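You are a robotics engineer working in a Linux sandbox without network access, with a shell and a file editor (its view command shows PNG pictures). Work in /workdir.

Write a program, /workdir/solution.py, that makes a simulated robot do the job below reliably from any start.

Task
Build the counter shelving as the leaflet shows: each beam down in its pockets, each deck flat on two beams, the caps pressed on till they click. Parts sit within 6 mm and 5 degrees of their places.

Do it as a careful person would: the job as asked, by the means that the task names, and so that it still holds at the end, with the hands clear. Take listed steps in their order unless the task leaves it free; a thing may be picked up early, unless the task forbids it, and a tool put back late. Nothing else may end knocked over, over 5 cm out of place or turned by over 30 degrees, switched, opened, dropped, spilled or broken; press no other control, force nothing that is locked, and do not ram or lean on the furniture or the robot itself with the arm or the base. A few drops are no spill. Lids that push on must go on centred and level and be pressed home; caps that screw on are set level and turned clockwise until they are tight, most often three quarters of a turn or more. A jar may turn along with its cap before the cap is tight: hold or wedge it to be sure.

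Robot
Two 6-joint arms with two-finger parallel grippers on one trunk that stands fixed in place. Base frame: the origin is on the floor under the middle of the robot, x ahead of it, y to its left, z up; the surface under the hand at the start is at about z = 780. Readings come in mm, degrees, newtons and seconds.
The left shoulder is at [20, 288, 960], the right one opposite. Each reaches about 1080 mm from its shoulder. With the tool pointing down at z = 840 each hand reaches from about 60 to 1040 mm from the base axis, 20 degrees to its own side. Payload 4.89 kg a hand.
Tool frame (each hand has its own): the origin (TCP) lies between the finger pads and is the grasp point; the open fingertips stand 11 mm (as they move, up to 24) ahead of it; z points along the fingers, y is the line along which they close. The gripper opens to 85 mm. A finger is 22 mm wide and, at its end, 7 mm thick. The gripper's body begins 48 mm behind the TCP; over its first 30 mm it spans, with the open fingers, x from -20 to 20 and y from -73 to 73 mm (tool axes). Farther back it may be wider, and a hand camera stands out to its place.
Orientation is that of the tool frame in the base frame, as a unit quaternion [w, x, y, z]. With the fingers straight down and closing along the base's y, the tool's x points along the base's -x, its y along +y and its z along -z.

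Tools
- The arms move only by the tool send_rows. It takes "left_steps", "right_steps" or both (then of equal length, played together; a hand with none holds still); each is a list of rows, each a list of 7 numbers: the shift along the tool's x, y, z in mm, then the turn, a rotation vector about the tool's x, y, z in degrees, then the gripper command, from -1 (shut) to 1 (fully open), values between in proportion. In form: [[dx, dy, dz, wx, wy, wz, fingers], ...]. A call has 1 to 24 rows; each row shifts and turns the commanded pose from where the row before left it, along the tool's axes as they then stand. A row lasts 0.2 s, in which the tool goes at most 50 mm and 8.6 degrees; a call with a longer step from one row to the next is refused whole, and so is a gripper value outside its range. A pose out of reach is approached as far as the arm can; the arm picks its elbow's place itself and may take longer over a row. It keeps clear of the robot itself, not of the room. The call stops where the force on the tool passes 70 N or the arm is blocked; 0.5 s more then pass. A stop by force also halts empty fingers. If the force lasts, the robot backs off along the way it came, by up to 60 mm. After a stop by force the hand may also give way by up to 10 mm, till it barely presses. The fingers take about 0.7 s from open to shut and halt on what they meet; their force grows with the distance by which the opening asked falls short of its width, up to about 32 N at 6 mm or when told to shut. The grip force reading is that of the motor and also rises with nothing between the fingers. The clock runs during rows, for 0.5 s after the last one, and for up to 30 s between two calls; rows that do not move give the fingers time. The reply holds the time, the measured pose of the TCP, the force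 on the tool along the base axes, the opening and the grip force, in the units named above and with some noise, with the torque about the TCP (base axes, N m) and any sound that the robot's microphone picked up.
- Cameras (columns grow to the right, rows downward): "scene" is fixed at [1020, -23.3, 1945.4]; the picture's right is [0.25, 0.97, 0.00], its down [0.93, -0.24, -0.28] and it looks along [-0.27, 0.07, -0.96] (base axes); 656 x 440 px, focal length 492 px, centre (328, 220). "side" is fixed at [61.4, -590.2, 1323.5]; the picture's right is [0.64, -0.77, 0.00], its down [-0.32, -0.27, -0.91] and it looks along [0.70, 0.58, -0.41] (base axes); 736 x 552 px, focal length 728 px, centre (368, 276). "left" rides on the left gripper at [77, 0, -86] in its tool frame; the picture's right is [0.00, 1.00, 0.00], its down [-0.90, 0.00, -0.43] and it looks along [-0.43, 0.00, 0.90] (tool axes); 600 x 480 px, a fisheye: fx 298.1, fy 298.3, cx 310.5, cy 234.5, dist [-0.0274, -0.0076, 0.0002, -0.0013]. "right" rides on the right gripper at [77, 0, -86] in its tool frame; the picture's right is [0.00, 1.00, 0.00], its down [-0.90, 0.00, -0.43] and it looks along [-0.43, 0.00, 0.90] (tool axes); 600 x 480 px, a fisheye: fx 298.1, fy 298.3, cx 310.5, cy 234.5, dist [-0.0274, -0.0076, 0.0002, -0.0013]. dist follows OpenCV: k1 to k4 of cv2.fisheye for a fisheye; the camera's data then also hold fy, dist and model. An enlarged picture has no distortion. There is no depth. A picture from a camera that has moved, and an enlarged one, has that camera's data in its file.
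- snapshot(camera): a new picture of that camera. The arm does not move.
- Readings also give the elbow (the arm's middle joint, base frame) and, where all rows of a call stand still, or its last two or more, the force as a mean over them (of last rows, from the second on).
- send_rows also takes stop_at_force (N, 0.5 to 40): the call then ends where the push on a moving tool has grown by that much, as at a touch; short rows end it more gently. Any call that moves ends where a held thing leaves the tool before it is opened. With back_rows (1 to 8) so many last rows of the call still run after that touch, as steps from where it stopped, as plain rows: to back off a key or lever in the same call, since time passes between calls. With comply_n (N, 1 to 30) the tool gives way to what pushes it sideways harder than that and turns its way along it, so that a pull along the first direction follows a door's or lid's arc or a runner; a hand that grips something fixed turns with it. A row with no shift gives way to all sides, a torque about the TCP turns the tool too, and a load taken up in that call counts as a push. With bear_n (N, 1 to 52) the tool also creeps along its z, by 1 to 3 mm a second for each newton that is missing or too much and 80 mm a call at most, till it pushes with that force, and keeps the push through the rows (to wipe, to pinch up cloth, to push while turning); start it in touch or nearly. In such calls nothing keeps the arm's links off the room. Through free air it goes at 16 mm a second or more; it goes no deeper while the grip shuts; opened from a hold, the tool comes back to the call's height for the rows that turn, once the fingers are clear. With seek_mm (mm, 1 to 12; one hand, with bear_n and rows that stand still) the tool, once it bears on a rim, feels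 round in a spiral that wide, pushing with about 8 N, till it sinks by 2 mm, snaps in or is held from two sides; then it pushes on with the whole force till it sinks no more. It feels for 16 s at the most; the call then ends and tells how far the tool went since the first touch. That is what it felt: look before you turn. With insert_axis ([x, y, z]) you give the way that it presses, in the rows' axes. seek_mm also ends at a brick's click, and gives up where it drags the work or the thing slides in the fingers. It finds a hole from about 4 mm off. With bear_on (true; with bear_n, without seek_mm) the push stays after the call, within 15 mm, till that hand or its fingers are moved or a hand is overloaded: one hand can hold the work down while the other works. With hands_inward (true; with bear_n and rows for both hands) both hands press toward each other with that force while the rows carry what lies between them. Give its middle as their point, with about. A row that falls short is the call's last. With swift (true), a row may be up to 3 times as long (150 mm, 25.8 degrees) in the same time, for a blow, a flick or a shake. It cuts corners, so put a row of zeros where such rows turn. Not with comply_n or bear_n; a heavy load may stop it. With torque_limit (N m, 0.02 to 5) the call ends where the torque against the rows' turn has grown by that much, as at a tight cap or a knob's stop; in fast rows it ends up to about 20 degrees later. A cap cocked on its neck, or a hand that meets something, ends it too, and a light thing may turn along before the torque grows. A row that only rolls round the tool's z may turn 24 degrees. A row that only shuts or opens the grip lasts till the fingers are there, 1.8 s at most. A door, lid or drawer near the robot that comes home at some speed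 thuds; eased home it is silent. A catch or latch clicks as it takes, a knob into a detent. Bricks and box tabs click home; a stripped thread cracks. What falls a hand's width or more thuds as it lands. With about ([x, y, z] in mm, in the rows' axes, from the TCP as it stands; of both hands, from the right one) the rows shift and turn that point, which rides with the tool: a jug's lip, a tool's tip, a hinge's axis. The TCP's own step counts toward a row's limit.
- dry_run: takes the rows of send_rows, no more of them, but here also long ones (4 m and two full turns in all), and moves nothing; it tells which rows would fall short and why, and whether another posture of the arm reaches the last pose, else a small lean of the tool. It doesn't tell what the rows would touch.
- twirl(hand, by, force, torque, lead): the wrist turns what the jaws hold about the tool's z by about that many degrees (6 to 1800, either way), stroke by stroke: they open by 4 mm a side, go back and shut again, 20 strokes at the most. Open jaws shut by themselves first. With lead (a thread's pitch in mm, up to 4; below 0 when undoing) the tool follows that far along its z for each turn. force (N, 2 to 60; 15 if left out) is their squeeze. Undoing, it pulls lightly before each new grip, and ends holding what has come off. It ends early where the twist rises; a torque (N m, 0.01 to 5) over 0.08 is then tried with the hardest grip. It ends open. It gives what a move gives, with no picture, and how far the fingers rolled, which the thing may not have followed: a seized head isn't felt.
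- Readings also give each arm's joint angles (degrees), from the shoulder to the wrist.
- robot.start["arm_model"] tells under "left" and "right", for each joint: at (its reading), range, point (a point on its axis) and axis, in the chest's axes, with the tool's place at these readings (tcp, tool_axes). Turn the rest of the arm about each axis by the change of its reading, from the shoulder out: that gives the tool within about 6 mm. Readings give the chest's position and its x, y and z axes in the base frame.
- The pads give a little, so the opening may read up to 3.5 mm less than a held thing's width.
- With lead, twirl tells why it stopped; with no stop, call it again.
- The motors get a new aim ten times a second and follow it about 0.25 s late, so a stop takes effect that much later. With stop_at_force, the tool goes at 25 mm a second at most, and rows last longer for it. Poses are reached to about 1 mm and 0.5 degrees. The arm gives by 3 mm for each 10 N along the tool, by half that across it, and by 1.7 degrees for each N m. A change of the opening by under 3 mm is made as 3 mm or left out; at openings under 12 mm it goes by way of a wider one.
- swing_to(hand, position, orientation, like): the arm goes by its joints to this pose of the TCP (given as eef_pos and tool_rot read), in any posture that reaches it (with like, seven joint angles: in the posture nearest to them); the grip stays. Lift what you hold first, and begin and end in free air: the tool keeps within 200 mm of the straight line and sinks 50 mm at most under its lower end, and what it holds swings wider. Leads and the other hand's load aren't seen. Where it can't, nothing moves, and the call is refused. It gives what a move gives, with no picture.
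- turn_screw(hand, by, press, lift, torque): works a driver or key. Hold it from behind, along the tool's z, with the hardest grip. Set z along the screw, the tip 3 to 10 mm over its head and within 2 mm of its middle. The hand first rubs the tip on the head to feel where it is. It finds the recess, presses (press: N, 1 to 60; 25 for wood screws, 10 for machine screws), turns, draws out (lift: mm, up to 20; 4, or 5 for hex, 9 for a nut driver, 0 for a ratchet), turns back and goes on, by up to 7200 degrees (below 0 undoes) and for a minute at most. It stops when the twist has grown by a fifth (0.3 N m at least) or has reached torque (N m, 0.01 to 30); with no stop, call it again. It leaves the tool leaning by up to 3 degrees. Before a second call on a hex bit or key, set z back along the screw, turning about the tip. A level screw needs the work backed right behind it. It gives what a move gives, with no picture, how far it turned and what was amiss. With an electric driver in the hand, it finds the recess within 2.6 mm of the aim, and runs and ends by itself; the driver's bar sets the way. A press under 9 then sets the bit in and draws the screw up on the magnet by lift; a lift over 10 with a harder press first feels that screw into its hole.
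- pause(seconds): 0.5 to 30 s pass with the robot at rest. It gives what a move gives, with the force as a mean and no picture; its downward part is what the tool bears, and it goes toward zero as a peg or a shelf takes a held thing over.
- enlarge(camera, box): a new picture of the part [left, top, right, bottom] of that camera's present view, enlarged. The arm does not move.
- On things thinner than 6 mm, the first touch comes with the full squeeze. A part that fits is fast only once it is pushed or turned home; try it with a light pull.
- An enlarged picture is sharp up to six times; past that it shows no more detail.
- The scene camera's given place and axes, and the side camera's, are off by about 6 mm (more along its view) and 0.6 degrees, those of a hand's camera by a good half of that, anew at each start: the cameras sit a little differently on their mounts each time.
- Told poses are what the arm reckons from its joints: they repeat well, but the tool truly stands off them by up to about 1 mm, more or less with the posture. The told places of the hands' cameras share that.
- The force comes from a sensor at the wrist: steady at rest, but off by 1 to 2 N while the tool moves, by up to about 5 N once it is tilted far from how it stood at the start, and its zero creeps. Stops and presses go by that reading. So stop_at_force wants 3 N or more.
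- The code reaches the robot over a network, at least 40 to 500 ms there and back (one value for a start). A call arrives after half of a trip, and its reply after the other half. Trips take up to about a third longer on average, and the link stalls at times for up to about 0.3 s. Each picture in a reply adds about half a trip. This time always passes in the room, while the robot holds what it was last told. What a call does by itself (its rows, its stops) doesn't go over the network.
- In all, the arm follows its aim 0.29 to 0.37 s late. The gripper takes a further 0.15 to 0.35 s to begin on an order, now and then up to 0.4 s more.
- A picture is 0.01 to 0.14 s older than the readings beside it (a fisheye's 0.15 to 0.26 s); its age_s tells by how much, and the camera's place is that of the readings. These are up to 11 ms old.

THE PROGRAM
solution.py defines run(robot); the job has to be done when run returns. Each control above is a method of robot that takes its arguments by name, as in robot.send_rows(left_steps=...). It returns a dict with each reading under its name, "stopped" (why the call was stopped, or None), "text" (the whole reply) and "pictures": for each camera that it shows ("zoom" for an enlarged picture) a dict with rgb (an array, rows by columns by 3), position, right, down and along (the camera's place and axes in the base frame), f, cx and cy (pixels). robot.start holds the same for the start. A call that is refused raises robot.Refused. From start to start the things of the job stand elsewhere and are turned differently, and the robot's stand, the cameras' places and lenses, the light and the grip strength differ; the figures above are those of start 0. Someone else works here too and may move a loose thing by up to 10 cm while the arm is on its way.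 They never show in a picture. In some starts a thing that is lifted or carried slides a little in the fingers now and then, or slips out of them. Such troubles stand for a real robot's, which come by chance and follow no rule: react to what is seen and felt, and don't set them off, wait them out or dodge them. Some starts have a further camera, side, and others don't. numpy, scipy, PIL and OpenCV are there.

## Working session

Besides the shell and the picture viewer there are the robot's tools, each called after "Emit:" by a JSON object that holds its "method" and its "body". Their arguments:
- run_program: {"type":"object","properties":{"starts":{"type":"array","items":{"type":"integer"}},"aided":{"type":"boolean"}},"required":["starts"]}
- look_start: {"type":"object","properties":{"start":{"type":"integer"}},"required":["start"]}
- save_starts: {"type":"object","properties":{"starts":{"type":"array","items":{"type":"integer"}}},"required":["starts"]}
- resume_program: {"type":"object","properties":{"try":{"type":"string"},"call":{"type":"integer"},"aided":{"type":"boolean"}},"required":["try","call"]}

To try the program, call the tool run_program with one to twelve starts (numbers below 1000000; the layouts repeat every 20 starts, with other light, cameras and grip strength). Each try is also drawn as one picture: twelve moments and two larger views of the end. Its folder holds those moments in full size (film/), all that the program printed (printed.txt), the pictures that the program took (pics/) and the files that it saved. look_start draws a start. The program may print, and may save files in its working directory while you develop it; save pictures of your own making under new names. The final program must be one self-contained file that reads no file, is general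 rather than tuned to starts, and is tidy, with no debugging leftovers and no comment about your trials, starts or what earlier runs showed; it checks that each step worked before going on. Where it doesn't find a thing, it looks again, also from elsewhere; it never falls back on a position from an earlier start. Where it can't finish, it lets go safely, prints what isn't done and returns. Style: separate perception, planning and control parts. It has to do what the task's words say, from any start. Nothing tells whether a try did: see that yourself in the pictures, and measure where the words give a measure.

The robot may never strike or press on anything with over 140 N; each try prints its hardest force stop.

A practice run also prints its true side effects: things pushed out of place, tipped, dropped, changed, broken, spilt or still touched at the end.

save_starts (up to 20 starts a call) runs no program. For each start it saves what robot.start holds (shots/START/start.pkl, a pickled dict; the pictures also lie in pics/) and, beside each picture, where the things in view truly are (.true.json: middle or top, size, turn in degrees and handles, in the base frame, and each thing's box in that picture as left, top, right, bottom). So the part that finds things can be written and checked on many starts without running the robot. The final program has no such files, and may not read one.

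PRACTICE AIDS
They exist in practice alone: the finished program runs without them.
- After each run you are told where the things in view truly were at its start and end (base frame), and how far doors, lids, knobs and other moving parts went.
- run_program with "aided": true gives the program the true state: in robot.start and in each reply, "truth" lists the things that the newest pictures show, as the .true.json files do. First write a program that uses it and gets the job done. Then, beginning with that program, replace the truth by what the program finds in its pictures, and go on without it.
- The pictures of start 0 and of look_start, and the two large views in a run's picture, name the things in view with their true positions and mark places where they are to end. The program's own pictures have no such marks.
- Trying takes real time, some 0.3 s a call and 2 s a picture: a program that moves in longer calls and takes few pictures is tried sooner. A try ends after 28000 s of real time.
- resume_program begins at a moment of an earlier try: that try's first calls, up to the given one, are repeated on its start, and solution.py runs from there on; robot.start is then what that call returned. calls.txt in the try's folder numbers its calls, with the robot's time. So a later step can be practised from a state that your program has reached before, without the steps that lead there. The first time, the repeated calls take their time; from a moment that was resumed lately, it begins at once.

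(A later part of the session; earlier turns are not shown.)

```bash
cd /workdir; cat src/m_watch.py
```

```text
# ---------------------------------------------------------------- control: keeping the scene up to date

SEAT_SLACK = {POST: np.array([2.0, 2.0, 8.0, 1.0, 1.0, 1.0]), BEAM: np.array([2.0, 2.0, 6.0, 0.3, 4.0, 1.0]),
              DECK: np.array([3.0, 3.0, 5.0, 3.0, 3.0, 2.0]), CAP: np.array([1.0, 1.0, 4.0, 1.0, 1.0, 1.0])}
UNKNOWN_BENCH = Shape("bench", [block((560, 1500), (-1200, 1200), (0, TABLE_Z + 265))])


def box_round(place, reach, height):
    """Two corners of the space over the bench round a place."""
    return np.r_[np.maximum(place - reach, BENCH[0])[:2], TABLE_Z], np.r_[np.minimum(place + reach, BENCH[1])[:2], TABLE_Z + height]


class Lookout:
    """Moves the hands' cameras about and keeps the scene true to what they show."""

    def __init__(self, rig):
        self.rig, self.scene = rig, None
        self.unseen, self.refuted = dict(COUNTS), {shape: [] for shape in COUNTS}

    @property
    def free_arms(self):
        return [arm for arm in self.rig.arms.values() if not arm.load]

    def solids(self):
        return self.scene.solids() if self.scene else Solids([Thing(UNKNOWN_BENCH, np.eye(4)), Thing(TRUNK, np.eye(4))])

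    def missing(self, shape, least_merit=0.0):
        """How many parts of a shape aren't known, or not that well."""
        known = [part for part in self.scene.loose if part.merit >= least_merit] + self.scene.shelving() + self.rig.loads()
        return max(COUNTS[shape] - sum(thing.shape is shape for thing in known), 0)

    def overview(self):
        views = []
        for arm in self.free_arms:
            arm.other.park(self.solids())
            for q in overview_postures(arm.space(self.solids()), arm.side):
                if arm.go(q, self.solids()):
                    views.append(self.rig.picture(arm.side, OVERVIEW_CROP))
        return views

    def survey(self):
        """Calibrates the cameras and finds everything on the bench."""
        for arm in self.rig.arms.values():
            arm.straight(shifted(arm.aim, max(TABLE_Z + 370 - arm.aim[2, 3], 0) * Z), 40.0)
        views = self.overview()
        calibrate(views)
        learn_table_tone(views)
        stand = find_stand(views)
        known = [stand] if stand else []
        tray = find_tray(views, known)
        base = tray and find_base(views, known, Thing(BASE, shifted(tray.T, PLATE_THICKNESS * Z)))
        if not base:
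            raise Trouble("the base plate wasn't found")
        self.scene = Scene(tray, stand, base)
        self.detect(views)
        self.scene.clutter = Clutter(views, self.scene.things(), tray)
        self.peek(views, POST)

    def detect(self, views, low=BENCH[0], high=BENCH[1] + 63 * Z):
        """Adds to the scene the missing parts that the views show between two corners."""
        for shape in (shape for shape in COUNTS if self.missing(shape, SURE_MERIT)):
            found = find_parts(shape, views, self.scene.things(), self.missing(shape, SURE_MERIT), low, high)
            log("found", shape.kind, [(part.at, part.merit) for part in found] if len(found) < 3 else len(found))
            for part in found:
                self.admit(part)
            self.unseen[shape] = min(self.unseen[shape], self.missing(shape, SURE_MERIT))

    def admit(self, part):
        """Takes a newly found part into the scene. One that is seen well takes the place of one that isn't."""
        shape, sure = part.shape, part.merit > SURE_MERIT
        if sure and not self.missing(shape):
            self.scene.loose.remove(min((other for other in self.scene.loose if other.shape is shape), key=lambda other: other.merit))
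        if self.missing(shape) and (sure or all(math.dist(part.at, place) > 120 for place in self.refuted[shape])):
            self.scene.loose.append(part)
            if self.scene.clutter:
                self.scene.clutter.leave_out([part])

    def peek(self, views, shape):
        """Looks into the places that the views leave hidden, while a part of this shape is missing."""
        views, done = list(views), np.zeros((1, 3))
        for _ in range(3):
            spots = hidden_places(self.scene, views)
            spots = spots[spatial.distance.cdist(spots, done).min(1) > 100]
            if len(spots) < 4 or not self.missing(shape, SURE_MERIT):
                return
            close = spatial.distance.cdist(spots, spots) < 130
            spots = spots[close[close.sum(1).argmax()]]
            done = np.vstack([done, spots.mean(0)])
            log("peek", done[-1], len(spots))
            views += self.views(spots, 260.0, 3)
            self.detect(views, *box_round(done[-1], 280, 63))

    def look_over(self, *doubted):
        """Looks over the whole bench again, and gives up the parts of these shapes that were never seen well."""
        views = self.overview()
        if self.rig.shaken:
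            self.find_fixtures(views)
        self.scene.loose = [part for part in self.scene.loose if part.shape not in doubted or part.merit > SURE_MERIT]
        self.refresh(views)
        self.detect(views)
        self.detect(views, *box_round(self.scene.base.at, 170, 290))
        return views

    def search(self, shape):
        """Looks everywhere for the parts of a shape."""
        self.peek(self.look_over(shape), shape)
        self.unseen[shape] = self.missing(shape, SURE_MERIT)

    def find_fixtures(self, views):
        """Finds the stand, the tray and the shelving anew."""
        scene, self.rig.shaken = self.scene, False
        scene.stand = find_stand(views) or scene.stand
        known = [scene.stand] if scene.stand else []
        tray, shelving = find_tray(views, known), find_base(views, known, joined(scene.shelving()))
        log("fixtures", tray and inv(scene.tray.T) @ tray.T, shelving and inv(scene.base.T) @ shelving.T)
        if tray:
            scene.move_tray(tray.T)
        if shelving:
            scene.move_shelving(shelving.T)

    def catch_up(self, shape):
        """Looks again where things may have been moved unseen, and all over if a part of this shape has gone."""
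        places = [place[:2] for place in self.rig.stirred]
        for k, place in enumerate(places):
            if all(math.dist(place, other) > 130 for other in places[:k]):
                log("stirred", place)
                self.search_near(np.r_[place, TABLE_Z])
        if self.missing(shape) > self.unseen[shape]:
            log("one has gone")
            self.search(shape)
        self.rig.stirred.clear()

    def view(self, points, distance, earlier, subject, favourite):
        """A picture of some points from the best new side that an arm can reach, or None."""
        hiders, options = Solids(self.scene.things(subject)), []
        for arm in dict.fromkeys(filter(None, [favourite, *self.free_arms])):
            toll = 0 if favourite in (None, arm) else 45
            if not toll or not options or options[0][0] > toll:
                space = Space(arm.kinematics, self.solids(), arm.parked_other, arm.opening, arm.load)
                found = viewpoints(space, arm.q, points, hiders, distance, new_side([view.eye for view in earlier], subject))
                options += [(cost + toll, arm, q) for cost, q in itertools.islice(found, 3)]
        for _, arm, q in sorted(options, key=lambda option: option[0]):
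            arm.other.park(self.solids())
            if arm.go(q, self.solids()):
                return self.rig.picture_of(arm, padded(points, 28))
        return None

    def views(self, points, distance, count, subject=None, favourite=None):
        views = []
        for _ in range(count):
            views += filter(None, [self.view(points, distance, views, subject, favourite)])
        return views

    def inspect(self, part, arm, *other_poses):
        """Looks closely at a loose part. Tells whether it lies about where it was thought to, or at one of the other poses."""
        shape, poses = part.shape, (part.T, *other_poses)
        points = np.vstack([apply(T, shape.spheres[::1 + len(poses) * len(shape.spheres) // 24, :3]) for T in poses])
        views = self.views(points, VIEW_DISTANCE[shape.kind], 2, part, arm)
        others = self.scene.things(part)
        tries = [fit(part, views, others, (3, 1.5, 1), np.full(6, 2.0)), fit(part, views, others)]
        tries = [way_up(tried, views, others) for tried in tries]
        tries += [fit_part(shape, T, views, others) for T in poses]
        merits = [merit(tried, views, others) - 0.1 * self.scene.floats(tried, part) - 0.015 * min(k, 2) for k, tried in enumerate(tries)]
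        log("inspect", shape.kind, part.at, merits, [gap(t.T, part.T) for t in tries])
        if max(merits) < SURE_MERIT:
            tries += find_parts(shape, views, others, 1, *box_round(points.mean(0), 200, 63))
            merits += [tried.merit - 0.1 for tried in tries[len(merits):]]
            log("  wider", merits[-1], tries[-1].at)
        if max(merits) > 0.42:
            part.T, part.merit = tries[int(np.argmax(merits))].T, max(merits)
            self.refresh(views, part)
            return True
        self.scene.loose.remove(part)
        self.refuted[shape] += [part.at] * (part.merit < SURE_MERIT)
        self.search_near(part.at, views)
        return False

    def refresh(self, views, *without):
        """Fits the loose parts that these views show well, and forgets those that have gone."""
        for part in [part for part in self.scene.loose if not any(part is other for other in without)]:
            others = self.scene.things(part)
            shown = [len(s.edges) for s in sightings_of(part, views, others)]
            if sum(shown) > 0.3 * len(part.shape.edges):
                fitted = fit(part, views, others, slack=np.array([3.0, 3.0, 3.0, 4.0, 4.0, 4.0]))
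                if fitted.score > 0.55 and len(shown) > 1:
                    part.T = fitted.T
                elif fitted.score < 0.35 and colour_share(part, views, others) < 0.4:
                    log("gone", part.shape.kind, part.at, fitted.score)
                    self.scene.loose.remove(part)
                    self.rig.stirred.append(part.at)

    def search_near(self, place, views=()):
        """Looks for missing parts within a good hand's length of a place."""
        points = place * (1, 1, 0) + sheet((-150, 150), (-150, 150), 75) + (TABLE_Z + 30) * Z
        views = [*views, *self.views(points, 330.0, 3)]
        self.refresh(views)
        self.detect(views, *box_round(place, 260, 63))
        if np.linalg.norm((place - self.scene.base.at)[:2]) < 250:
            self.detect(views, *box_round(self.scene.base.at, 170, 290))

    def glance(self, part, arm):
        """A last look at a part from just before the touch, to see that it is still there."""
        views, others = self.pictures_of(arm, padded(part.spheres()[:, :3], 20)), self.scene.things(part)
        if shown_edges(part, views, others) < 25:
            return
        fitted = fit(part, views, others, (4, 2, 1), np.full(6, 1.5))
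        log("glance", fitted.score, fitted.support, fitted.at - part.at, gap(fitted.T, part.T)[1])
        if fitted.score < 0.4:
            raise Trouble(f"a {part.shape.kind} has moved")
        part.T = fitted.T

    def watch(self, arm, tools, points):
        """Sets the other hand's camera beside the way that an arm is about to go. Tells whether it could."""
        helper, solids = arm.other, self.solids()
        postures = filter(lambda q: q is not None, (arm.space(solids).posture(T) for T in tools))
        swept = np.vstack([arm.spheres(q) for q in (arm.q, *postures)]) + (0, 0, 0, 12)
        hiders = Solids([*self.scene.things(), arm.hand(tools[-1])])
        space = Space(helper.kinematics, solids, swept, helper.width)
        found = viewpoints(space, helper.q, points, hiders, 300.0, along_level(unit(tools[-1][:3, 1] * (1, 1, 0) - 0.01 * X)))
        return any(helper.go(q, solids) for _, q in itertools.islice(found, 3))

    def find_load(self, arm, views=None):
        """Fits the part in a hand to pictures. Tells whether they agree with where it is then taken to be."""
        held, others = arm.held(), self.scene.things()
        if views is None:
            views = self.pictures_of(arm, padded(held.spheres()[:, :3], 25))
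        for view in views:
            view.blockers = [blocker for blocker in view.blockers if blocker.shape is not held.shape]
        closing = np.abs(arm.load.T[1, :3]) > 0.7
        loose, tight = np.r_[np.where(closing, 1.5, 8.0), np.where(closing, 10.0, 1.0)], np.r_[[1.0] * 3, np.where(closing, 0.05, 0.5)]
        side_on = shown_edges(held, [view for view in views if view.camera is not self.rig.cameras[arm.side]], others) > 20
        well_seen = side_on or held.shape in (POST, DECK)
        sag = unit(arm.T[:3, 1] * arm.T[2, 1] - Z)
        sunk = [Thing(held.shape, shifted(held.T, depth * sag)) for depth in (0, 5, 10)[:3 if well_seen else 1]]
        best = best_fit(sunk, views, others, (4, 3, 1.5, 1), loose if well_seen else tight)
        if best.score < 0.7:
            slips = [arm.T @ pose((x, 0, z + 12), rot(Y, turn)) @ pose(-12 * Z) @ arm.load.T
                     for turn in both(0, 5, 11, 20, 30) for x, z in ((0, 0), (7, 0), (-7, 0), (0, 7))]
            other = best_fit([Thing(held.shape, T) for T in slips], views, others, (6, 4, 2, 1), loose)
            best = other if other.score > best.score + (0.03 if side_on else 0.25) else best
        log("load", len(views), side_on, best.score, best.support, inv(held.T) @ best.T)
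        if best.score > 0.3:
            arm.load.T = inv(arm.T) @ best.T
        return best.score > 0.3 or shown_edges(held, views, others) < 25

    def find_shelving(self, views, side_views=(), hiders=()):
        """Fits the shelving to a hand's pictures, ties the other hand's to it, and finds the lean of each post."""
        scene = self.scene
        others = [*scene.things(*scene.shelving()), *hiders]
        for group in (views, side_views):
            whole = joined(scene.shelving())
            if shown_edges(whole, group, others) < 35:
                log("shelving not in view")
                continue
            whole = fit(whole, group, others, (5, 3, 1.5, 1), np.array([3.0, 3.0, 1.5, 0.2, 0.2, 0.7]))
            log("shelving", whole.score, whole.support, inv(scene.base.T) @ whole.T)
            if whole.score < 0.35:
                self.rig.shaken = True
                raise Trouble("the shelving isn't where it was")
            if group is views:
                scene.move_shelving(whole.T)
            for view in group:
                view.registration = scene.base.T @ inv(whole.T) @ view.registration
        for slot, post in scene.built.items():
            if slot.shape is POST:
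                fitted = fit(post, [*views, *side_views], [*scene.things(post), *hiders], (3, 1.5, 1), np.array([0.7, 0.7, 0.3, 0.3, 0.3, 0.3]))
                if fitted.score > 0.5 and fitted.support > 25:
                    post.T = fitted.T
                log("  post", slot.i, slot.j, fitted.score, fitted.support, apply(inv(scene.base.T) @ post.T, 125 * Z) - apply(slot.local, 125 * Z))

    def seated(self, slot, T, views):
        """Whether a part lies at its seat T, going by these views or, if they leave a doubt, by closer ones."""
        others = self.scene.things(self.scene.built.get(slot))
        for closer in (False, True):
            if closer:
                self.scene.built[slot] = Thing(slot.shape, T)
                views = self.views(apply(T, WATCHED[slot.shape]), 260.0, 3, self.scene.built[slot])
                del self.scene.built[slot]
                self.find_shelving(views, hiders=[Thing(slot.shape, T)])
            part = fit(Thing(slot.shape, T), views, others, (5, 3, 1.5, 1), SEAT_SLACK[slot.shape])
            distance, angle = gap(part.T, T)
            log("SEATED", slot, part.score, part.support, inv(T) @ part.T)
            if part.score > 0.45 and distance < 3.5 and angle < 3.5:
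                return True
        self.detect(views, *box_round(self.scene.base.at, 170, 290))
        for part in self.scene.loose:
            if part.shape is slot.shape and any(np.all(np.less(gap(part.T @ S, T), (4, 5))) for S in part.shape.symmetries):
                self.scene.loose.remove(part)
                return True
        return False

    def pictures_of(self, arm, *groups):
        """A picture from where the hand stands of each group of points that its camera can see."""
        pictures = (self.rig.picture_of(arm, points) for points in groups)
        return [picture for picture in pictures if picture]
```

```bash
cd /workdir; cat src/f_find.py
```

```text
# ---------------------------------------------------------------- perception: finding things

TABLE_Z, FARTHEST, BENCH_EDGE = 780.0, 1150.0, -92.0
BENCH = np.array([(520.0, -800.0, TABLE_Z), (1270.0, 800.0, TABLE_Z)])


def ramp(values, low, high):
    return np.clip((values - low) / (high - low), 0, 1)


# How well a pixel fits each surface, from its lightness, redness and blueness against the table's.
COLOURS = {
    "post": lambda light, red, blue: ramp(-light, 0.7, 1.15) * ramp(blue - red, 0.12, 0.27),
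    "beam": lambda light, red, blue: ramp(-red, 0.26, 0.4),
    "cap": lambda light, red, blue: ramp(red, 0.32, 0.46),
    "white": lambda light, red, blue: ramp(light, -0.1, 0.2) * ramp(blue, 0.04, 0.1) * ramp(red, -0.2, -0.12),
    "mat": lambda light, red, blue: ramp(blue - red, 0.14, 0.22) * ramp(-light, -0.05, 0.1),
    "table": lambda light, red, blue: ramp(red - blue, -0.19, -0.13) * ramp(-red, -0.13, -0.09) * ramp(light, -1.9, -1.6),
}


def tone_of(colours):
    logs = np.log(colours)
    return np.stack([logs.mean(-1), logs[..., 0] - logs[..., 1], logs[..., 2] - logs[..., 1]], -1)


def grid_of(low, high, step):
    return np.stack(np.meshgrid(*(np.arange(a, b + 1e-6, s) for a, b, s in zip(low, high, step)), indexing="ij"), -1)


def bench_tones(view):
    uv = view.project(grid_of(*BENCH, (12, 12, 1)).reshape(-1, 3))[0]
    uv = uv[view.contains(uv)]
    return tone_of(sample(view.blurred(1.5), uv)) if len(uv) else np.zeros((0, 3))


def learn_table_tone(views):
    """Finds each camera's colour of the table: the commonest among the warm ones on the bench."""
    for camera in {view.camera for view in views}:
        tones = np.vstack([bench_tones(view) for view in views if view.camera is camera])
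        tones = tones[tones[:, 1] - tones[:, 2] > np.median(tones[:, 1] - tones[:, 2])]
        tone = np.median(tones, 0)
        for width in (0.08, 0.05, 0.04):
            tone = np.median(tones[np.abs(tones - tone)[:, 1:].max(1) < width], 0)
        camera.table_tone = tone


def colour_map(view, name):
    if name in view.layers:
        return view.layers[name]
    if "tones" not in view.layers:
        table = view.camera.table_tone.copy()
        tones = bench_tones(view)
        bare = tones[np.abs(tones - table)[:, 1:].max(1) < 0.04, 0]
        if len(bare) > 30:
            table[0] = np.clip(np.percentile(bare, 70), table[0] - 0.3, table[0] + 0.3)
        view.layers["tones"] = (tone_of(view.blurred(0.7)) - table).astype(np.float32)
    fitting = COLOURS["white" if name == "deck" else name](*view.layers["tones"].transpose(2, 0, 1))
    if name in ("post", "deck"):
        # A post's keyholes count as post; of all that is white, only thin strips count as a deck's handle.
        size = (int((9 if name == "post" else 16) * view.f / max(view.eye[2] - TABLE_Z - 30, 100)) | 1) + 2
        kernel = cv2.getStructuringElement(cv2.MORPH_ELLIPSE, (size, size))
        fitting = cv2.morphologyEx(fitting, cv2.MORPH_CLOSE if name == "post" else cv2.MORPH_TOPHAT, kernel)
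    view.layers[name] = fitting
    return view.layers[name]


class Evidence:
    """For each cell of a space, the share of the views that show a colour there, and their number."""

    def __init__(self, views, colour, low, high, step, hiders=()):
        self.low, self.step = np.array(low, float), np.array(step, float)
        self.cells = grid_of(low, high, step).astype(np.float32)
        total, self.count = np.zeros((2, *self.cells.shape[:3]), np.float32)
        for view in views:
            uv, depth = view.project(self.cells)
            inside = view.contains(uv) & (depth > 40)
            if inside.any():
                limit = np.where(cv2.dilate(view.covered(view.blockers), np.ones((7, 7), np.uint8)), 0, view.depths(hiders))
                column, row = uv[inside].round().astype(int).T
                seen = depth[inside] < limit[row, column] - 1
                total[inside] += colour_map(view, colour)[row, column] * seen
                self.count[inside] += seen
        self.share = total / np.maximum(self.count, 1)

    def keep_thin(self, width):
        size = int(width / self.step[0]) | 1
        self.share -= ndimage.grey_opening(self.share, (size, size, 1))

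    def scan(self, inside, outside, rotations, heights, least):
        """Yields the poses at which a template fits, best first. What a pose explains is not used again."""
        votes = ((self.share - 0.3) * np.minimum(self.count / 2, 1)).astype(np.float32)
        points = np.vstack([inside, outside])
        weights = np.r_[np.full(len(inside), 1 / len(inside)), np.full(len(outside), -1 / max(len(outside), 1))]
        pad = int(np.linalg.norm(points, axis=1).max() / self.step[0]) + 2
        votes = np.pad(votes.transpose(2, 0, 1), ((1, 1), (2 * pad, 2 * pad), (2 * pad, 2 * pad)))
        shown = np.argwhere(votes.max(0) > 0.25)
        if not len(shown):
            return
        (i0, j0), (i1, j1) = np.maximum(shown.min(0) - pad // 2, 2 * pad), shown.max(0) + pad // 2
        options = list(itertools.product(rotations, heights))
        shifts = np.array([np.round((points @ R.T + (z - self.low[2]) * Z) / self.step) for R, z in options], int)
        shifts[..., 2] = np.clip(shifts[..., 2] + 1, 0, len(votes) - 1)
        best, which = np.full((i1 - i0, j1 - j0), -np.inf, np.float32), np.zeros((i1 - i0, j1 - j0), int)
        for n, shift in enumerate(shifts):
            score = np.zeros_like(best)
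            for (i, j, k), weight in zip(shift, weights):
                cv2.scaleAdd(votes[k, i0 + i:i1 + i, j0 + j:j1 + j], weight, score, score)
            which[score > best] = n
            best = np.maximum(best, score)
        rows, columns = np.nonzero(best > least)
        cells = shifts[which[rows, columns]] + np.column_stack([rows + i0, columns + j0, 0 * rows])[:, None]
        while len(cells):
            scores = votes[cells[..., 2], cells[..., 0], cells[..., 1]] @ weights
            n = int(np.argmax(scores))
            if scores[n] < least:
                return
            R, z = options[which[rows[n], columns[n]]]
            yield pose((*(self.low[:2] + (np.array([rows[n] + i0, columns[n] + j0]) - 2 * pad) * self.step[:2]), z), R)
            for i, j, k in cells[n, :len(inside)]:
                near = votes[max(k - 4, 0):k + 5, i - 3:i + 4, j - 3:j + 4]
                near[:] = np.minimum(near, 0)


def turns(first, last, step, then=np.eye(3)):
    return [rot(Z, angle) @ then for angle in np.arange(first, last + 1e-6, step)]


def sheet(x, y, step, R=np.eye(3)):
    return grid_of((x[0], y[0], 0), (x[1], y[1], 0), (step, step, 1)).reshape(-1, 3) @ R.T


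def frame(half_x, half_y, step):
    points = sheet((-half_x, half_x), (-half_y, half_y), step)
    return points[(np.abs(points[:, :2]) > (half_x - step / 2, half_y - step / 2)).any(1)]


NOTHING = np.zeros((0, 3))
LEVEL = np.array([30.0, 30.0, 10.0, 0.02, 0.02, 10.0])


def first_fitting(poses, shape, views, others, reaches, slack, least, tries=4):
    found = (fit(Thing(shape, T), views, others, reaches, slack) for T in itertools.islice(poses, tries))
    return next((thing for thing in found if thing.score > least), None)


def find_stand(views):
    """The leaflet's stand, upright or toppled onto its back."""
    evidence = Evidence(views, "white", BENCH[0] + 5 * Z, BENCH[1] + 290 * Z, (10, 10, 10))
    panel = sheet((20, 280), (-190, 190), 63.3, STAND_FOLD)
    beside = np.vstack([sheet((20, 280), (y, y), 32, STAND_FOLD) for y in (-232, 232)] + [sheet((325, 325), (-190, 190), 63, STAND_FOLD)])
    plate, beside_plate = sheet((15, 175), (-190, 190), 53.3), np.vstack([sheet((15, 175), (y, y), 20) for y in (-232, 232)])
    guesses = [*itertools.islice(evidence.scan(panel, beside, turns(-30, 30, 3), [TABLE_Z + 4], 0.1), 1),
               *itertools.islice(evidence.scan(np.vstack([plate, panel[:21]]), beside_plate, turns(-30, 30, 3, rot(Y, 87)),
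                                               [TABLE_Z + 195], 0.1), 1)]
    guesses = [Thing(STAND, shifted(T, back * X)) for T in guesses for back in (-30, -15, 0, 15)]
    stand = best_fit(guesses, views, reaches=(20, 15, 8, 4, 2)) if guesses else None
    return stand if stand and stand.score > 0.35 else None


def find_tray(views, hiders):
    top = TABLE_Z + MAT_THICKNESS
    evidence = Evidence(views, "mat", BENCH[0] + 8 * Z, BENCH[1] + 8 * Z, (5, 5, 5), hiders)
    inside = np.vstack([sheet((-50, 265), (y, y), 35) for y in (-428, -230, 230, 428)] + [sheet((x, x), (-420, 420), 60) for x in (-52, 76)])
    outside = np.vstack([sheet((-50, 265), (y, y), 35) for y in (-453, 453)] + [sheet((-75, -75), (-420, 420), 60)]
                        + [sheet((290, 290), (y, y + 180), 45) for y in (-420, 240)])
    return first_fitting(evidence.scan(inside, outside, turns(-20, 20, 1), [top], 0.2), TRAY, views, hiders, (8, 5, 3, 1.5), LEVEL, 0.25)


def find_base(views, others, near):
    """The base plate with all that stands on it, looked for outward from where it is thought to be."""
    shifts = sorted(sheet((-100, 100), (-100, 100), 12.5), key=np.linalg.norm)
    poses = (near.T @ pose(shift, rot(Z, angle)) for shift in shifts for angle in (0, -6, 6))
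    return first_fitting(poses, near.shape, views, others, (8, 5, 3, 1.5, 1), LEVEL, 0.42, None)


def rod(axis, half_length, step):
    return np.linspace(-half_length, half_length, 1 + round(2 * half_length / step))[:, None] * axis


LYING_POST = np.column_stack([Y, Z, X])


def part_places(shape, views, hiders, low, high):
    """Yields rough poses of such parts between two corners, likeliest first."""
    heights = np.arange(low[2] + 7, high[2] + 1, 7.0)
    evidence = Evidence(views, shape.kind, (*low[:2], low[2] + 7), (*high[:2], high[2] + 14), (4, 4, 7), hiders)
    evidence.keep_thin(24 if shape is DECK else 56)
    if shape is POST:
        tall = Evidence(views, shape.kind, (*low[:2], low[2] + 40), (*high[:2], low[2] + 240), (4, 4, 25), hiders)
        tall.keep_thin(56)
        yield from (shifted(T, -11 * Z) for T in tall.scan(rod(Z, 87.5, 25), NOTHING, [np.eye(3)], [low[2] + 140], 0.35))
        slants = [R for slope in (0, -6, 6, -13, 13) for R in turns(0, 177, 3, rot(Y, slope) @ LYING_POST)]
        yield from evidence.scan(rod(Z, 120, 10), NOTHING, slants, heights[:-1], 0.07)
    elif shape is BEAM:
        slants = [R for slope in (0, -7, 7) for R in turns(0, 177, 3, rot(Y, slope))]
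        yield from evidence.scan(rod(X, 92, 9), NOTHING, slants, heights[:-1], 0.15)
    elif shape is DECK:
        yield from (shifted(T, -28 * Z) for T in evidence.scan(rod(Y, 32, 6), NOTHING, turns(0, 176, 4), heights[2:], 0.15))
    else:
        yield from evidence.scan(grid_of((-6, -6, -4), (6, 6, 4), (6, 6, 8)).reshape(-1, 3), NOTHING, [np.eye(3)], heights[:-1], 0.25)


def fit_part(shape, T, views, others):
    """Fits a part from a rough pose, trying each way up that it may lie."""
    if shape is POST:
        bars = [fit(Thing(BAR, T @ pose(rotation=rot(Z, roll))), views, others, (10, 6, 3, 1.5)) for roll in (0, 45, 90, 135)]
        bars.sort(key=lambda bar: -bar.score)
        rolls = [bars[0].T, bars[1].T, bars[0].T @ pose(rotation=rot(Z, 90))]
        tries = [slid(Thing(POST, T @ pose(rotation=rot(Y, flip))), views, others, Z, np.arange(-54, 55, 2.0))
                 for T in rolls for flip in (0, 180)]
        guesses = [thing for _, thing in sorted(tries, key=lambda pair: -pair[0])[:3]]
        return best_fit(guesses, views, others, (4, 3, 1.5, 1))
    if shape is BEAM:
        beam = best_fit([Thing(BEAM, T @ pose(rotation=rot(X, roll))) for roll in (0, 45, 90, 135)], views, others, (7, 4, 2))
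        tries = [slid(Thing(BEAM, beam.T @ pose(rotation=rot(X, flip))), views, others, X, np.arange(-40, 41, 2.0)) for flip in (0, 180)]
        return way_up(best_fit([thing for _, thing in tries], views, others, (3, 1.5, 1)), views, others)
    if shape is DECK:
        return best_fit([Thing(DECK, shifted(T, up * Z)) for up in (-6, 0, 6)], views, others, (7, 4, 2, 1))
    lyings = [R for lying in (np.eye(3), rot(X, 90), rot(Y, 90)) for R in turns(0, 150, 30, lying)]
    cap = best_fit([Thing(CAP, pose(T[:3, 3], R)) for R in lyings], views, others, (7, 4, 2, 1))
    return way_up(cap, views, others)


def cap_marks(cap, view):
    """How clearly a view shows the seam under a cap's roof, and its dark opening, where this pose has them."""
    def light(along, middle):
        return math.log(sample(view.blurred(0.7), view.project(apply(cap.T, rod(along, 7, 1.75) + middle))[0]).mean())

    sight = unit(apply(inv(cap.T), view.eye))
    opening = min(light(X, (0, y, -9)) for y in (-8.5, 8.5)) - min(light(X, (0, y, -9)) for y in (-4, 0, 4))
    marks = (sight[2] < -0.35) * -sight[2] * np.clip(0.3 * (opening - 0.2), -0.04, 0.06)
    for out, along, half in ((X, Y, 13), (Y, X, 10)):
        middles = math.copysign(half, sight @ out) * out + (CAP_HEIGHT / 2 - CAP_ROOF) * Z + rod(Z, 1.5, 0.375)
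        seam = max(min(light(along, middle - 1.7 * Z), light(along, middle + 1.7 * Z)) - light(along, middle) for middle in middles)
        marks += (abs(sight @ out) > 0.3) * abs(sight @ out) * np.clip(seam - 0.025, -0.025, 0.06)
    return marks


def notch_marks(beam, view, others):
    """How much more of the beam's colour a view shows along its tabs' lower edges than in the notches above them."""
    total, flipped = 0.0, Thing(BEAM, beam.T @ pose(rotation=rot(X, 180)))
    for end in (-92, 92):
        notch, edge = (apply(T, rod(X, 4, 2) + (end, 0, 9.7)) for T in (beam.T, flipped.T))
        points = np.vstack([notch, edge])
        uv = view.project(points)[0]
        open_behind = all(np.isinf(Solids([thing]).entry(view.eye, spot - view.eye)).all() for thing, spot in ((beam, notch), (flipped, edge)))
        if open_behind and view.contains(uv).all() and not Solids([*others, *view.blockers]).hide(view.eye, points).any():
            in_notch, on_edge = sample(colour_map(view, "beam"), uv).reshape(2, -1).mean(1)
            total += on_edge - in_notch
    return total


def way_up(part, views, others):
    """Tells a part's top from its other sides, where its outline alone doesn't."""
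    if part.shape is BEAM:
        tries = [fit(Thing(BEAM, part.T @ pose(rotation=rot(X, roll))), views, others, (2, 1.5, 1)) for roll in (0, 180)]
        return max(tries, key=lambda beam: beam.score + 0.2 * (beam.T[2, 2] > 0.9) + 0.05 * sum(notch_marks(beam, view, others) for view in views))
    return cap_way_up(part, views, others) if part.shape is CAP else part


def cap_way_up(cap, views, others):
    """Tells which of a cap's six faces is its top, and which way its long side lies."""
    clear = [view for view in views if view.contains(view.project(cap.corners())[0]).all()
             and not Solids([*others, *view.blockers]).hide(view.eye, cap.at[None] + 6 * Z).any()]
    tops = [rot(X, roll) for roll in (0, 90, 180, 270)] + [rot(Y, pitch) for pitch in (90, 270)]
    tries = [fit(Thing(CAP, cap.T @ pose(rotation=top @ rot(Z, turn))), views, others, (5, 3, 1.5, 1)) for top in tops for turn in (0, 90)]
    return max(tries, key=lambda tried: tried.score + 0.04 * (tried.T[2, 2] > 0.8)
               + 8 * sum(cap_marks(tried, view) for view in clear) / max(len(clear), 2))


def colour_share(thing, views, others):
    """How much of a thing's visible body has its colour, where no other part of its kind accounts for that."""
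    body = thing.shape.spheres[thing.shape.coloured, :3]
    points, shares = apply(thing.T, body[::1 + len(body) // 40]), []
    alike = Solids([other for other in others if other.shape is thing.shape])
    for view in views:
        uv = view.project(points)[0]
        shown = view.contains(uv)
        if shown.any():
            shown &= ~Solids([*others, *view.blockers]).hide(view.eye, points) & np.isinf(alike.entry(view.eye, points - view.eye, -3))
            colour = sample(colour_map(view, thing.shape.kind), uv)[shown]
            shares.extend(np.clip(2 * colour, 0.5, 1) if grazes(view, thing) else colour)
    return float(np.sum(shares) / (len(shares) + 2))


def can_lie(part, others, slack=0.0):
    """Whether a part is on the bench and not inside other things, given that its pose is off by up to slack."""
    if part.at[0] > FARTHEST or part.corners()[:, 2].min() < TABLE_Z - 9 - slack:
        return False
    if any(other.shape is TRAY and apply(inv(other.T), part.at)[0] < BENCH_EDGE - 8 - slack for other in others):
        return False
    spheres = part.spheres()
    return np.mean(Solids(others).gaps(spheres) < -0.5 * spheres[:, 3] - 1 - slack) <= 0.3


def merit(part, views, others):
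    """Rates a fitted part by its edges and colour; zero where it can't lie."""
    if part.support < 20 or not can_lie(part, others):
        return 0.0
    return part.score * min(1.0, colour_share(part, views, others) + 0.25)


def dark_ends(view, known):
    """Yields the places on the table, clearest first, where a view from low down shows a patch like a post's end."""
    spots = view.on_level(grid_of((0, 0), view.size - 1, (4, 4)).reshape(-1, 2), TABLE_Z)
    spots = spots[np.abs(np.linalg.norm(spots - view.eye, axis=1) - 300) < 220]
    ahead = (spots - view.eye) * (1, 1, 0)
    ahead /= np.linalg.norm(ahead, axis=1, keepdims=True)
    lightness = np.log(view.blurred(1.5).mean(2))

    def light(sides, aheads, ups):
        return np.mean([sample(lightness, view.project(spots + a * np.cross(Z, ahead) + b * ahead + c * Z)[0])
                        for a, b, c in itertools.product(sides, aheads, ups)], 0)

    around = [light((-7, 0, 7), (-5, -10), [0]), light((-7, 0, 7), [0], (15.5, 17)), np.maximum(*(light([a], [0], (3, 7, 11)) for a in (-13, 13)))]
    scores = np.min(around, 0) - light((-7, 0, 7), [0], (2, 7, 12)) if len(spots) else np.zeros(0)
    spots = spots[np.argsort(-scores)][:np.count_nonzero(scores > 0.1)]
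    spots = spots[~Solids([*known, *view.blockers]).hide(view.eye, spots + 7 * Z)]
    while len(spots):
        yield spots[0]
        spots = spots[np.linalg.norm(spots - spots[0], axis=1) > 30]


def low_posts(views, known):
    """The best fits of a post that lies flat on the table and shows one end to a view from low down."""
    views, guesses, flat = [view for view in views if view.eye[2] < TABLE_Z + 130], [], np.array([30.0, 0.7, 30.0, 0.3, 20.0, 0.7])
    for view in views:
        for end in itertools.islice(dark_ends(view, known), 3):
            bearing = math.degrees(math.atan2(*(end - view.eye)[1::-1]))
            guesses += [Thing(POST, pose(end + 7 * Z, R) @ pose(POST_LENGTH / 2 * Z, rot(Y, flip)))
                        for R in turns(bearing - 63, bearing + 63, 7, LYING_POST) for flip in (0, 180)]
    tries = [fit(guess, views, known, (6, 4, 2), flat) for guess in guesses if can_lie(guess, known, 3.0)]
    return [fit(tried, views, known, (4, 3, 1.5, 1), flat) for tried in sorted(tries, key=lambda tried: -merit(tried, views, known))[:8]]


LEAST_MERIT, SURE_MERIT = 0.36, 0.55


def find_parts(shape, views, known, wanted, low=BENCH[0], high=BENCH[1] + 63 * Z):
    """Up to wanted parts of a shape that aren't among the known things, best first."""
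    hiders = [thing for thing in known if thing.shape is STAND]
    places = part_places(shape, views, hiders, low, np.minimum(high, (FARTHEST + 100, 1e4, 1e4)))
    found, doubtful = [], []
    places = (T for T in itertools.islice(places, 80) if can_lie(Thing(shape, T), known + found, 6.0))
    for T in itertools.islice(places, 2 * wanted + (20 if shape is DECK else 5)):
        part = fit_part(shape, T, views, known + found)
        part.merit = merit(part, views, known + found)
        (found if part.merit > SURE_MERIT else doubtful).append(part)
        if len(found) == wanted:
            return found
    doubtful += low_posts(views, known + found) if shape is POST else []
    while doubtful and len(found) < wanted:
        part = max(doubtful, key=lambda part: merit(part, views, known + found))
        doubtful.remove(part)
        tries = [part, fit_part(shape, part.T, views, known + found)]
        part.merit, part.T = max(((merit(tried, views, known + found), tried.T) for tried in tries), key=lambda pair: pair[0])
        if part.merit < LEAST_MERIT:
            break
        found.append(part)
    return found


class Clutter:
    """Everything else on the bench, as the space that no view shows to be empty."""

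    STEP, LOW, HIGH = 8.0, np.array([480.0, -900.0, TABLE_Z + 8]), np.array([1400.0, 900.0, TABLE_Z + 360])

    def __init__(self, views, known, tray):
        cells = grid_of(self.LOW, self.HIGH, [self.STEP] * 3).astype(np.float32)
        empty, full = np.zeros((2, *cells.shape[:3]), np.int8)
        for view in views:
            uv, depth = view.project(cells)
            inside = view.contains(uv) & (depth > 40)
            column, row = uv[inside].round().astype(int).T
            pixels = grid_of((0, 0), view.size - 1, (1, 1)).transpose(1, 0, 2)
            ground = apply(inv(tray.T), view.on_level(pixels.reshape(-1, 2), TABLE_Z))[:, 0].reshape(pixels.shape[:2])
            limit = view.depths(known)
            bare = (cv2.blur(colour_map(view, "table"), (5, 5)) > 0.6) | (ground < BENCH_EDGE + 10) | (limit < 1e4)
            limit[cv2.dilate(view.covered(view.blockers), np.ones((13, 13), np.uint8)) > 0] = 0
            seen = depth[inside] < limit[row, column]
            empty[inside] += seen & bare[row, column]
            full[inside] += seen & ~bare[row, column]
            view.layers.clear()
        local = apply(inv(tray.T), cells)
        beyond = (cells[..., 0] > FARTHEST) | (np.abs(local[..., 1]) > 700) & (local[..., 0] > BENCH_EDGE)
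        taken = np.where(empty + full > 0, full > 2 * empty, beyond) & ((local[..., 0] > 280) | (np.abs(local[..., 1]) > 445))
        taken &= np.cumsum(empty > 1 + full, axis=2) < 2
        self.taken = ndimage.binary_opening(taken, np.ones((2, 2, 2))) & (local[..., 0] > BENCH_EDGE)
        self.leave_out(known)

    def leave_out(self, things):
        """Clears what these things account for: the space in the stand, and the low patches that parts and their shadows leave."""
        index = np.argwhere(self.taken[:int((FARTHEST - self.LOW[0]) / self.STEP)])
        cells = self.LOW + index * self.STEP
        for stand in (thing for thing in things if thing.shape is STAND):
            planes = spatial.ConvexHull(np.vstack([stand.corners(), stand.corners() * (1, 1, 0)])).equations
            self.taken[tuple(index[(cells @ planes[:, :3].T + planes[:, 3]).max(1) < self.STEP].T)] = False
        parts, labels = Solids([thing for thing in things if thing.shape.kind in COLOURS]), ndimage.label(self.taken)[0]
        for label, patch in enumerate(ndimage.find_objects(labels), 1):
            cells = self.LOW + (np.argwhere(labels[patch] == label) + [axis.start for axis in patch]) * self.STEP
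            low, cells = cells[:, 2].max() < TABLE_Z + 45, cells[::1 + len(cells) // 100]
            if low and np.mean(parts.gaps(np.c_[cells, np.zeros(len(cells))]) < 25) > 0.5:
                self.taken[labels == label] = False
        self.distance = (ndimage.distance_transform_edt(~self.taken) * self.STEP - self.STEP / 2).astype(np.float32)

    def gaps(self, spheres):
        index = (spheres[:, :3] - self.LOW) / self.STEP
        cell = np.clip(index.round().astype(int), 0, np.array(self.distance.shape) - 1)
        outside = np.linalg.norm(index - cell, axis=1) * self.STEP
        return np.hypot(self.distance[tuple(cell.T)], np.maximum(outside - self.STEP, 0)) - spheres[:, 3]

    def clearance(self, spheres):
        return float(self.gaps(spheres).min())
```

```bash
cd /workdir; cat src/e_fit.py src/a_geometry.py; cat tmp/ed.py; sed -n 80,100p runs/042_start159/log.txt | cut -c1-250
```

```text
# ---------------------------------------------------------------- perception: fitting shapes to edges

def grazes(view, thing):
    """Whether a view looks from low down at a post that lies flat."""
    return thing.shape is POST and abs(thing.T[2, 1]) > 0.9 and 0 < unit(view.eye - thing.at)[2] < 0.4


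class Sighting:
    """The edge points of a thing that one view should show, matched to the edges in its picture."""

    def __init__(self, view, thing, hiders):
        self.view = view
        edges, R = (GLOSSY_POST if grazes(view, thing) else thing.shape).edges, thing.T[:3, :3]
        points = apply(thing.T, edges[:, :3])
        uv, depth = view.project(points)
        sight = (view.eye - points) @ R
        sight /= np.linalg.norm(sight, axis=1, keepdims=True)
        one, two = (sight * edges[:, 6:9]).sum(1), (sight * edges[:, 9:12]).sum(1)
        shown = np.where(edges[:, 18] > 0, one * two < 0, np.minimum(one, two) > np.where(one == two, 0.25, 0)) & view.contains(uv, 4) & (depth > 25)
        shown &= (edges[:, 19] == 0) | (edges[:, 19] * one * view.f / depth > 3)
        shown &= np.abs((sight * edges[:, 3:6]).sum(1)) < 0.96
        shown[shown] = ~hiders.hide(view.eye, points[shown])
        self.edges = edges[shown]

    def match(self, T, reach):
        """Looks up to reach (mm) across each edge. Sets the offsets (mm), their weights and their gradients."""
        view, edges, R = self.view, self.edges, T[:3, :3]
        self.points = apply(T, edges[:, :3])
        uv, depth = view.project(self.points)
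        along = view.project(self.points + edges[:, 3:6] @ R.T)[0] - uv
        outward = view.project(self.points + edges[:, 12:15] @ R.T)[0] - uv
        along /= np.maximum(np.linalg.norm(along, axis=1, keepdims=True), 1e-9)
        normal = along[:, ::-1] * (1, -1)
        normal *= np.where((normal * outward).sum(1) < 0, -1, 1)[:, None]
        self.pixel = float(np.median(depth)) / view.f
        span = max(reach / self.pixel, 2.0)
        step = max(span / 10, 0.7)
        offsets = np.arange(-math.ceil(span / step) - 2, math.ceil(span / step) + 3) * step
        places = uv[:, None] + offsets[:, None] * normal[:, None]
        image = view.blurred(0.7 if step < 1.2 else 1.5)
        sideways = along[:, None] * min(1.2 / self.pixel, 4.0)
        profile = sum(sample(image, places + k * sideways) for k in (-1, 0, 1))
        profile = np.log(profile) if span > 5 else profile / profile.mean(1, keepdims=True)
        change = profile[:, :-2] - profile[:, 2:]
        contrast = edges[:, None, 15:18]
        response = np.where(contrast.any(2), (change * contrast).sum(2), np.abs(change).mean(2))
        peak = (response[:, 1:-1] >= response[:, :-2]) & (response[:, 1:-1] > response[:, 2:])
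        strength = np.maximum(response[:, 1:-1], 0) * peak
        strength = strength ** 2 / (strength ** 2 + 0.06 ** 2) * strength ** 0.3
        best = np.argmax(strength * (1 - 0.5 * (offsets[2:-2] / offsets[-1]) ** 2), axis=1)
        rows = np.arange(len(best))
        before, top, after = (response[rows, best + k] for k in range(3))
        fraction = np.clip(0.5 * (before - after) / np.minimum(before - 2 * top + after, -1e-9), -0.5, 0.5)
        self.weight = peak[rows, best] * np.maximum(top, 0) ** 2 / (top ** 2 + 0.06 ** 2)
        self.offset = (offsets[best + 2] + fraction * step) * depth / view.f
        slope = -((uv - view.centre) * normal).sum(1, keepdims=True) / view.f
        self.gradient = np.hstack([normal, slope]) @ view.T[:3, :3].T

    def jacobian(self, centre):
        """Change of the offsets with a shift (mm) of the thing and a turn (degrees) about the centre."""
        return np.hstack([self.gradient, np.cross(self.points - centre, self.gradient) * (math.pi / 180)])


def sightings_of(thing, views, others):
    points = apply(thing.T, thing.shape.edges[::3, :3])
    found = [Sighting(view, thing, Solids([thing, *others, *view.blockers])) for view in views
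             if view.contains(view.project(points)[0]).any()]
    return [s for s in found if len(s.edges) >= 4]


def shown_edges(thing, views, others):
    return sum(len(s.edges) for s in sightings_of(thing, views, others))


FREE = np.array([30.0, 30.0, 30.0, 20.0, 20.0, 20.0])


def fit(thing, views, others=(), reaches=(6, 3, 1.5, 1), slack=FREE):
    """Moves a thing till its edges lie on those in the views.

    slack tells how far it may shift (mm) along and turn (degrees) about its own axes. The result's
    score is the share of its visible edge points that were found; its support is their number."""
    T, sightings = thing.T, []
    for stage, reach in enumerate(reaches):
        if stage % 2 == 0:
            sightings = sightings_of(Thing(thing.shape, T), views, others)
        if not sightings:
            return Thing(thing.shape, thing.T, 0.0)
        for s in sightings:
            s.match(T, reach)
        J = np.vstack([s.jacobian(T[:3, 3]) for s in sightings])
        J = np.hstack([J[:, :3] @ T[:3, :3], J[:, 3:] @ T[:3, :3]])
        offset, weight = (np.concatenate([getattr(s, name) for s in sightings]) for name in ("offset", "weight"))
        noise = np.concatenate([np.full(len(s.offset), math.hypot(0.25, 0.6 * s.pixel)) for s in sightings])
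        back = inv(T) @ thing.T
        pull, step = np.r_[back[:3, 3], turn_of(back[:3, :3])] / slack ** 2, np.zeros(6)
        for scale in np.geomspace(max(reach, 1.0), max(reach / 4, 0.4), 5):
            w = weight / (1 + ((offset - J @ step) / np.maximum(scale, noise)) ** 2) ** 2 / (3 * noise) ** 2
            step = np.linalg.solve((J.T * w) @ J + np.diag(slack ** -2.0), (J.T * w) @ offset + pull)
        T = T @ pose(step[:3], rot_vec(step[3:]))
    found = weight * np.exp(-0.5 * ((offset - J @ step) / (1.8 * noise)) ** 2)
    return Thing(thing.shape, T, float(found.sum() / (len(found) + 3)), float(found.sum()))


def slid(thing, views, others, axis, shifts):
    """The shift along one of its axes at which most of a thing's cross edges are met, and their number."""
    counts = np.zeros(len(shifts))
    for s in sightings_of(thing, views, others):
        edges = s.edges[np.abs(s.edges[:, 3:6] @ axis) < 0.8]
        if len(edges):
            s.edges = np.tile(edges, (len(shifts), 1))
            s.edges[:, :3] += np.repeat(shifts, len(edges))[:, None] * axis
            s.match(thing.T, 2.0)
            counts += (s.weight * np.exp(-0.5 * (s.offset / 1.5) ** 2)).reshape(len(shifts), -1).sum(1) - 0.3 * len(edges)
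    return counts.max(), Thing(thing.shape, thing.T @ pose(shifts[counts.argmax()] * axis))


def best_fit(guesses, views, others=(), reaches=(6, 3, 1.5, 1), slack=FREE):
    return max((fit(guess, views, others, reaches, slack) for guess in guesses), key=lambda thing: thing.score)


# ---------------------------------------------------------------- perception: camera calibration

def ray_gaps(eye_a, rays_a, eye_b, rays_b):
    """How far two rays pass each other, and their lengths to that place."""
    across, base = np.cross(rays_a, rays_b), eye_b - eye_a
    square = np.maximum((across ** 2).sum(1), 1e-9)
    lengths = [(np.cross(base, rays) * across).sum(1) / square for rays in (rays_b, rays_a)]
    return (base * across).sum(1) / np.sqrt(square), *lengths


def feature_pairs(views):
    """Pixels that show the same spot in two views."""
    sift, matcher, features, pairs = cv2.SIFT_create(1200, contrastThreshold=0.015), cv2.BFMatcher(), [], []
    for view in views:
        clear = 1 - cv2.dilate(view.covered(view.blockers), np.ones((15, 15), np.uint8))
        points, marks = sift.detectAndCompute(cv2.cvtColor(view.rgb, cv2.COLOR_RGB2GRAY), clear)
        features.append((np.array([p.pt for p in points]) - 0.25, marks))
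    for (a, (uv_a, marks_a)), (b, (uv_b, marks_b)) in itertools.combinations(zip(views, features), 2):
        if min(len(uv_a), len(uv_b)) < 10 or np.linalg.norm(a.eye - b.eye) < 60:
            continue
        good = [(m.queryIdx, m.trainIdx) for m, n in matcher.knnMatch(marks_a, marks_b, k=2) if m.distance < 0.75 * n.distance]
        if len(good) >= 8:
            at_a, at_b = uv_a[[i for i, _ in good]], uv_b[[j for _, j in good]]
            miss, *lengths = ray_gaps(a.eye, a.rays(at_a), b.eye, b.rays(at_b))
            keep = np.flatnonzero((np.abs(miss) < 20) & (np.min(lengths, 0) > 120) & (np.max(lengths, 0) < 800))
            keep = keep[::1 + len(keep) // 60]
            if len(keep) >= 6:
                pairs.append((a, at_a[keep], b, at_b[keep]))
    return pairs


def finger_offset(views):
    """Where the TCP lies in the frame of the camera that took these views, all with the hand wide open."""
    steady = copy.copy(views[0])
    steady.rgb, steady.told = np.mean([view.rgb for view in views], 0), CAMERA_MOUNT
    steady.layers, steady.blockers = {}, []
    shape = finger_shape()
    guesses = [Thing(shape, pose(shift)) for shift in itertools.product((-5, 0, 5), (-4, 0, 4), (-6, 0, 6))]
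    fingers = best_fit(guesses, [steady], reaches=(4, 3, 2, 1, 0.6), slack=np.array([8, 8, 8, 0.02, 0.02, 0.02]))
    if fingers.score < 0.5:
        raise Trouble("a hand's camera doesn't show its fingers")
    return apply(inv(steady.T), fingers.at - 7 * Z)


def calibrate(views):
    """Corrects the cameras' told places, so that the views agree with each other and with the fingers."""
    cameras = list(dict.fromkeys(view.camera for view in views))
    seen = [finger_offset([view for view in views if view.camera is camera]) for camera in cameras]
    told, pairs = apply(inv(CAMERA_MOUNT), -7 * Z), feature_pairs(views)

    def misses(turns):
        for camera, turn, offset in zip(cameras, turns.reshape(-1, 3), seen):
            camera.correction = pose(told - rot_vec(turn) @ offset, rot_vec(turn))
        terms = [turns * 1.5]
        for a, at_a, b, at_b in pairs:
            miss, length_a, length_b = ray_gaps(a.eye, a.rays(at_a), b.eye, b.rays(at_b))
            terms.append(miss * 900 / np.clip(length_a + length_b, 500, 2000))
        return np.concatenate(terms)

    turns = np.full(3 * len(cameras), 1e-3)
    for scale in (3.0, 1.0, 0.6):
        turns = optimize.least_squares(misses, turns, loss="cauchy", f_scale=scale, max_nfev=20).x
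    misses(turns)
import contextlib
import copy
import functools
import heapq
import itertools
import math

import cv2
import numpy as np
from scipy import ndimage, optimize, sparse, spatial
from scipy.spatial.transform import Rotation

X, Y, Z = np.eye(3)
inv = np.linalg.inv


def unit(v):
    v = np.asarray(v, float)
    return v / max(np.linalg.norm(v), 1e-12)


def rot(axis, degrees):
    return rot_vec(unit(axis) * degrees)


def rot_vec(degrees):
    return cv2.Rodrigues(np.radians(np.asarray(degrees, float)))[0]


def turn_of(matrix):
    """Rotation vector of a matrix, in degrees."""
    return np.degrees(Rotation.from_matrix(matrix).as_rotvec())


def angle_between(a, b):
    return math.degrees(math.acos(np.clip(np.dot(unit(a), unit(b)), -1, 1)))


def pose(position=(0, 0, 0), rotation=None):
    T = np.eye(4)
    T[:3, 3] = position
    if rotation is not None:
        T[:3, :3] = rotation
    return T


def apply(T, points):
    return np.asarray(points, float) @ T[:3, :3].T + T[:3, 3]


def shifted(T, shift):
    return pose(T[:3, 3] + shift, T[:3, :3])


def axes_zy(z, y):
    """Rotation whose z is given and whose y lies nearest to the given one."""
    z = unit(z)
    x = unit(np.cross(y, z))
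    return np.column_stack([x, np.cross(z, x), z])


def blend(A, B, t):
    turn = turn_of(A[:3, :3].T @ B[:3, :3])
    return pose(A[:3, 3] + t * (B[:3, 3] - A[:3, 3]), A[:3, :3] @ rot_vec(t * turn))


def gap(A, B):
    """Distance in mm and angle in degrees between two poses."""
    cosine = (np.trace(A[:3, :3].T @ B[:3, :3]) - 1) / 2
    return float(np.linalg.norm(A[:3, 3] - B[:3, 3])), math.degrees(math.acos(np.clip(cosine, -1, 1)))


def wrap(degrees):
    return (degrees + 180.0) % 360.0 - 180.0
def sub(f,a,b):
    f='/workdir/src/'+f; s=open(f).read(); assert s.count(a)==1,(f,a,s.count(a)); open(f,'w').write(s.replace(a,b))
c135 p52 t329 descend 6 True [-0.31 0.06 0.03] [-0.10 0.60 0.80] [0.03 -0.07 -0.10]
c139 p54 t332 shelving 0.70 197.5 [-0.35 0.18 -0.05 -0.03 0.02 0.12]
c139 p54 t332 shelving 0.62 251.2 [0.32 -0.28 -0.17 0.04 -0.06 -0.24]
c139 p54 t332   post 1 1 0.79 108.1 [-0.12 -0.17 0.24]
c139 p54 t332   post 1 -1 0.84 179.9 [-0.02 -0.01 0.01]
c139 p54 t332 SEATED front left post 0.82 159.4 [-0.08 -0.08 0.29 -0.01 -0.02 0.04]
c139 p54 t332 CHECKPOINT built 3 real 600 cpu 111 MB 652
c146 p56 t369 inspect post [975.6 15.6 787.5] [0.62 0.65 0.63] [[2.44 0.67] [6.39 0.84] [6.75 0.90]]
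c146 p56 t369 CHECKPOINT built 3 real 660 cpu 129 MB 652
c146 p56 t369 HOOK PICK None
c181 p72 t435 found beam [[[780.6 -280.0 798.0] 0.40]]
c181 p72 t435 found beam []
c181 p72 t435 CHECKPOINT built 3 real 745 cpu 142 MB 652
c181 p72 t435 HOOK PICK None
c217 p88 t510 found beam []
c217 p88 t510 found beam []
c217 p88 t510 CHECKPOINT built 3 real 836 cpu 155 MB 652
c217 p88 t510 HOOK PICK None
c253 p104 t584 found beam []
c253 p104 t584 found beam []
c253 p104 t584 CHECKPOINT built 3 real 931 cpu 169 MB 652
```

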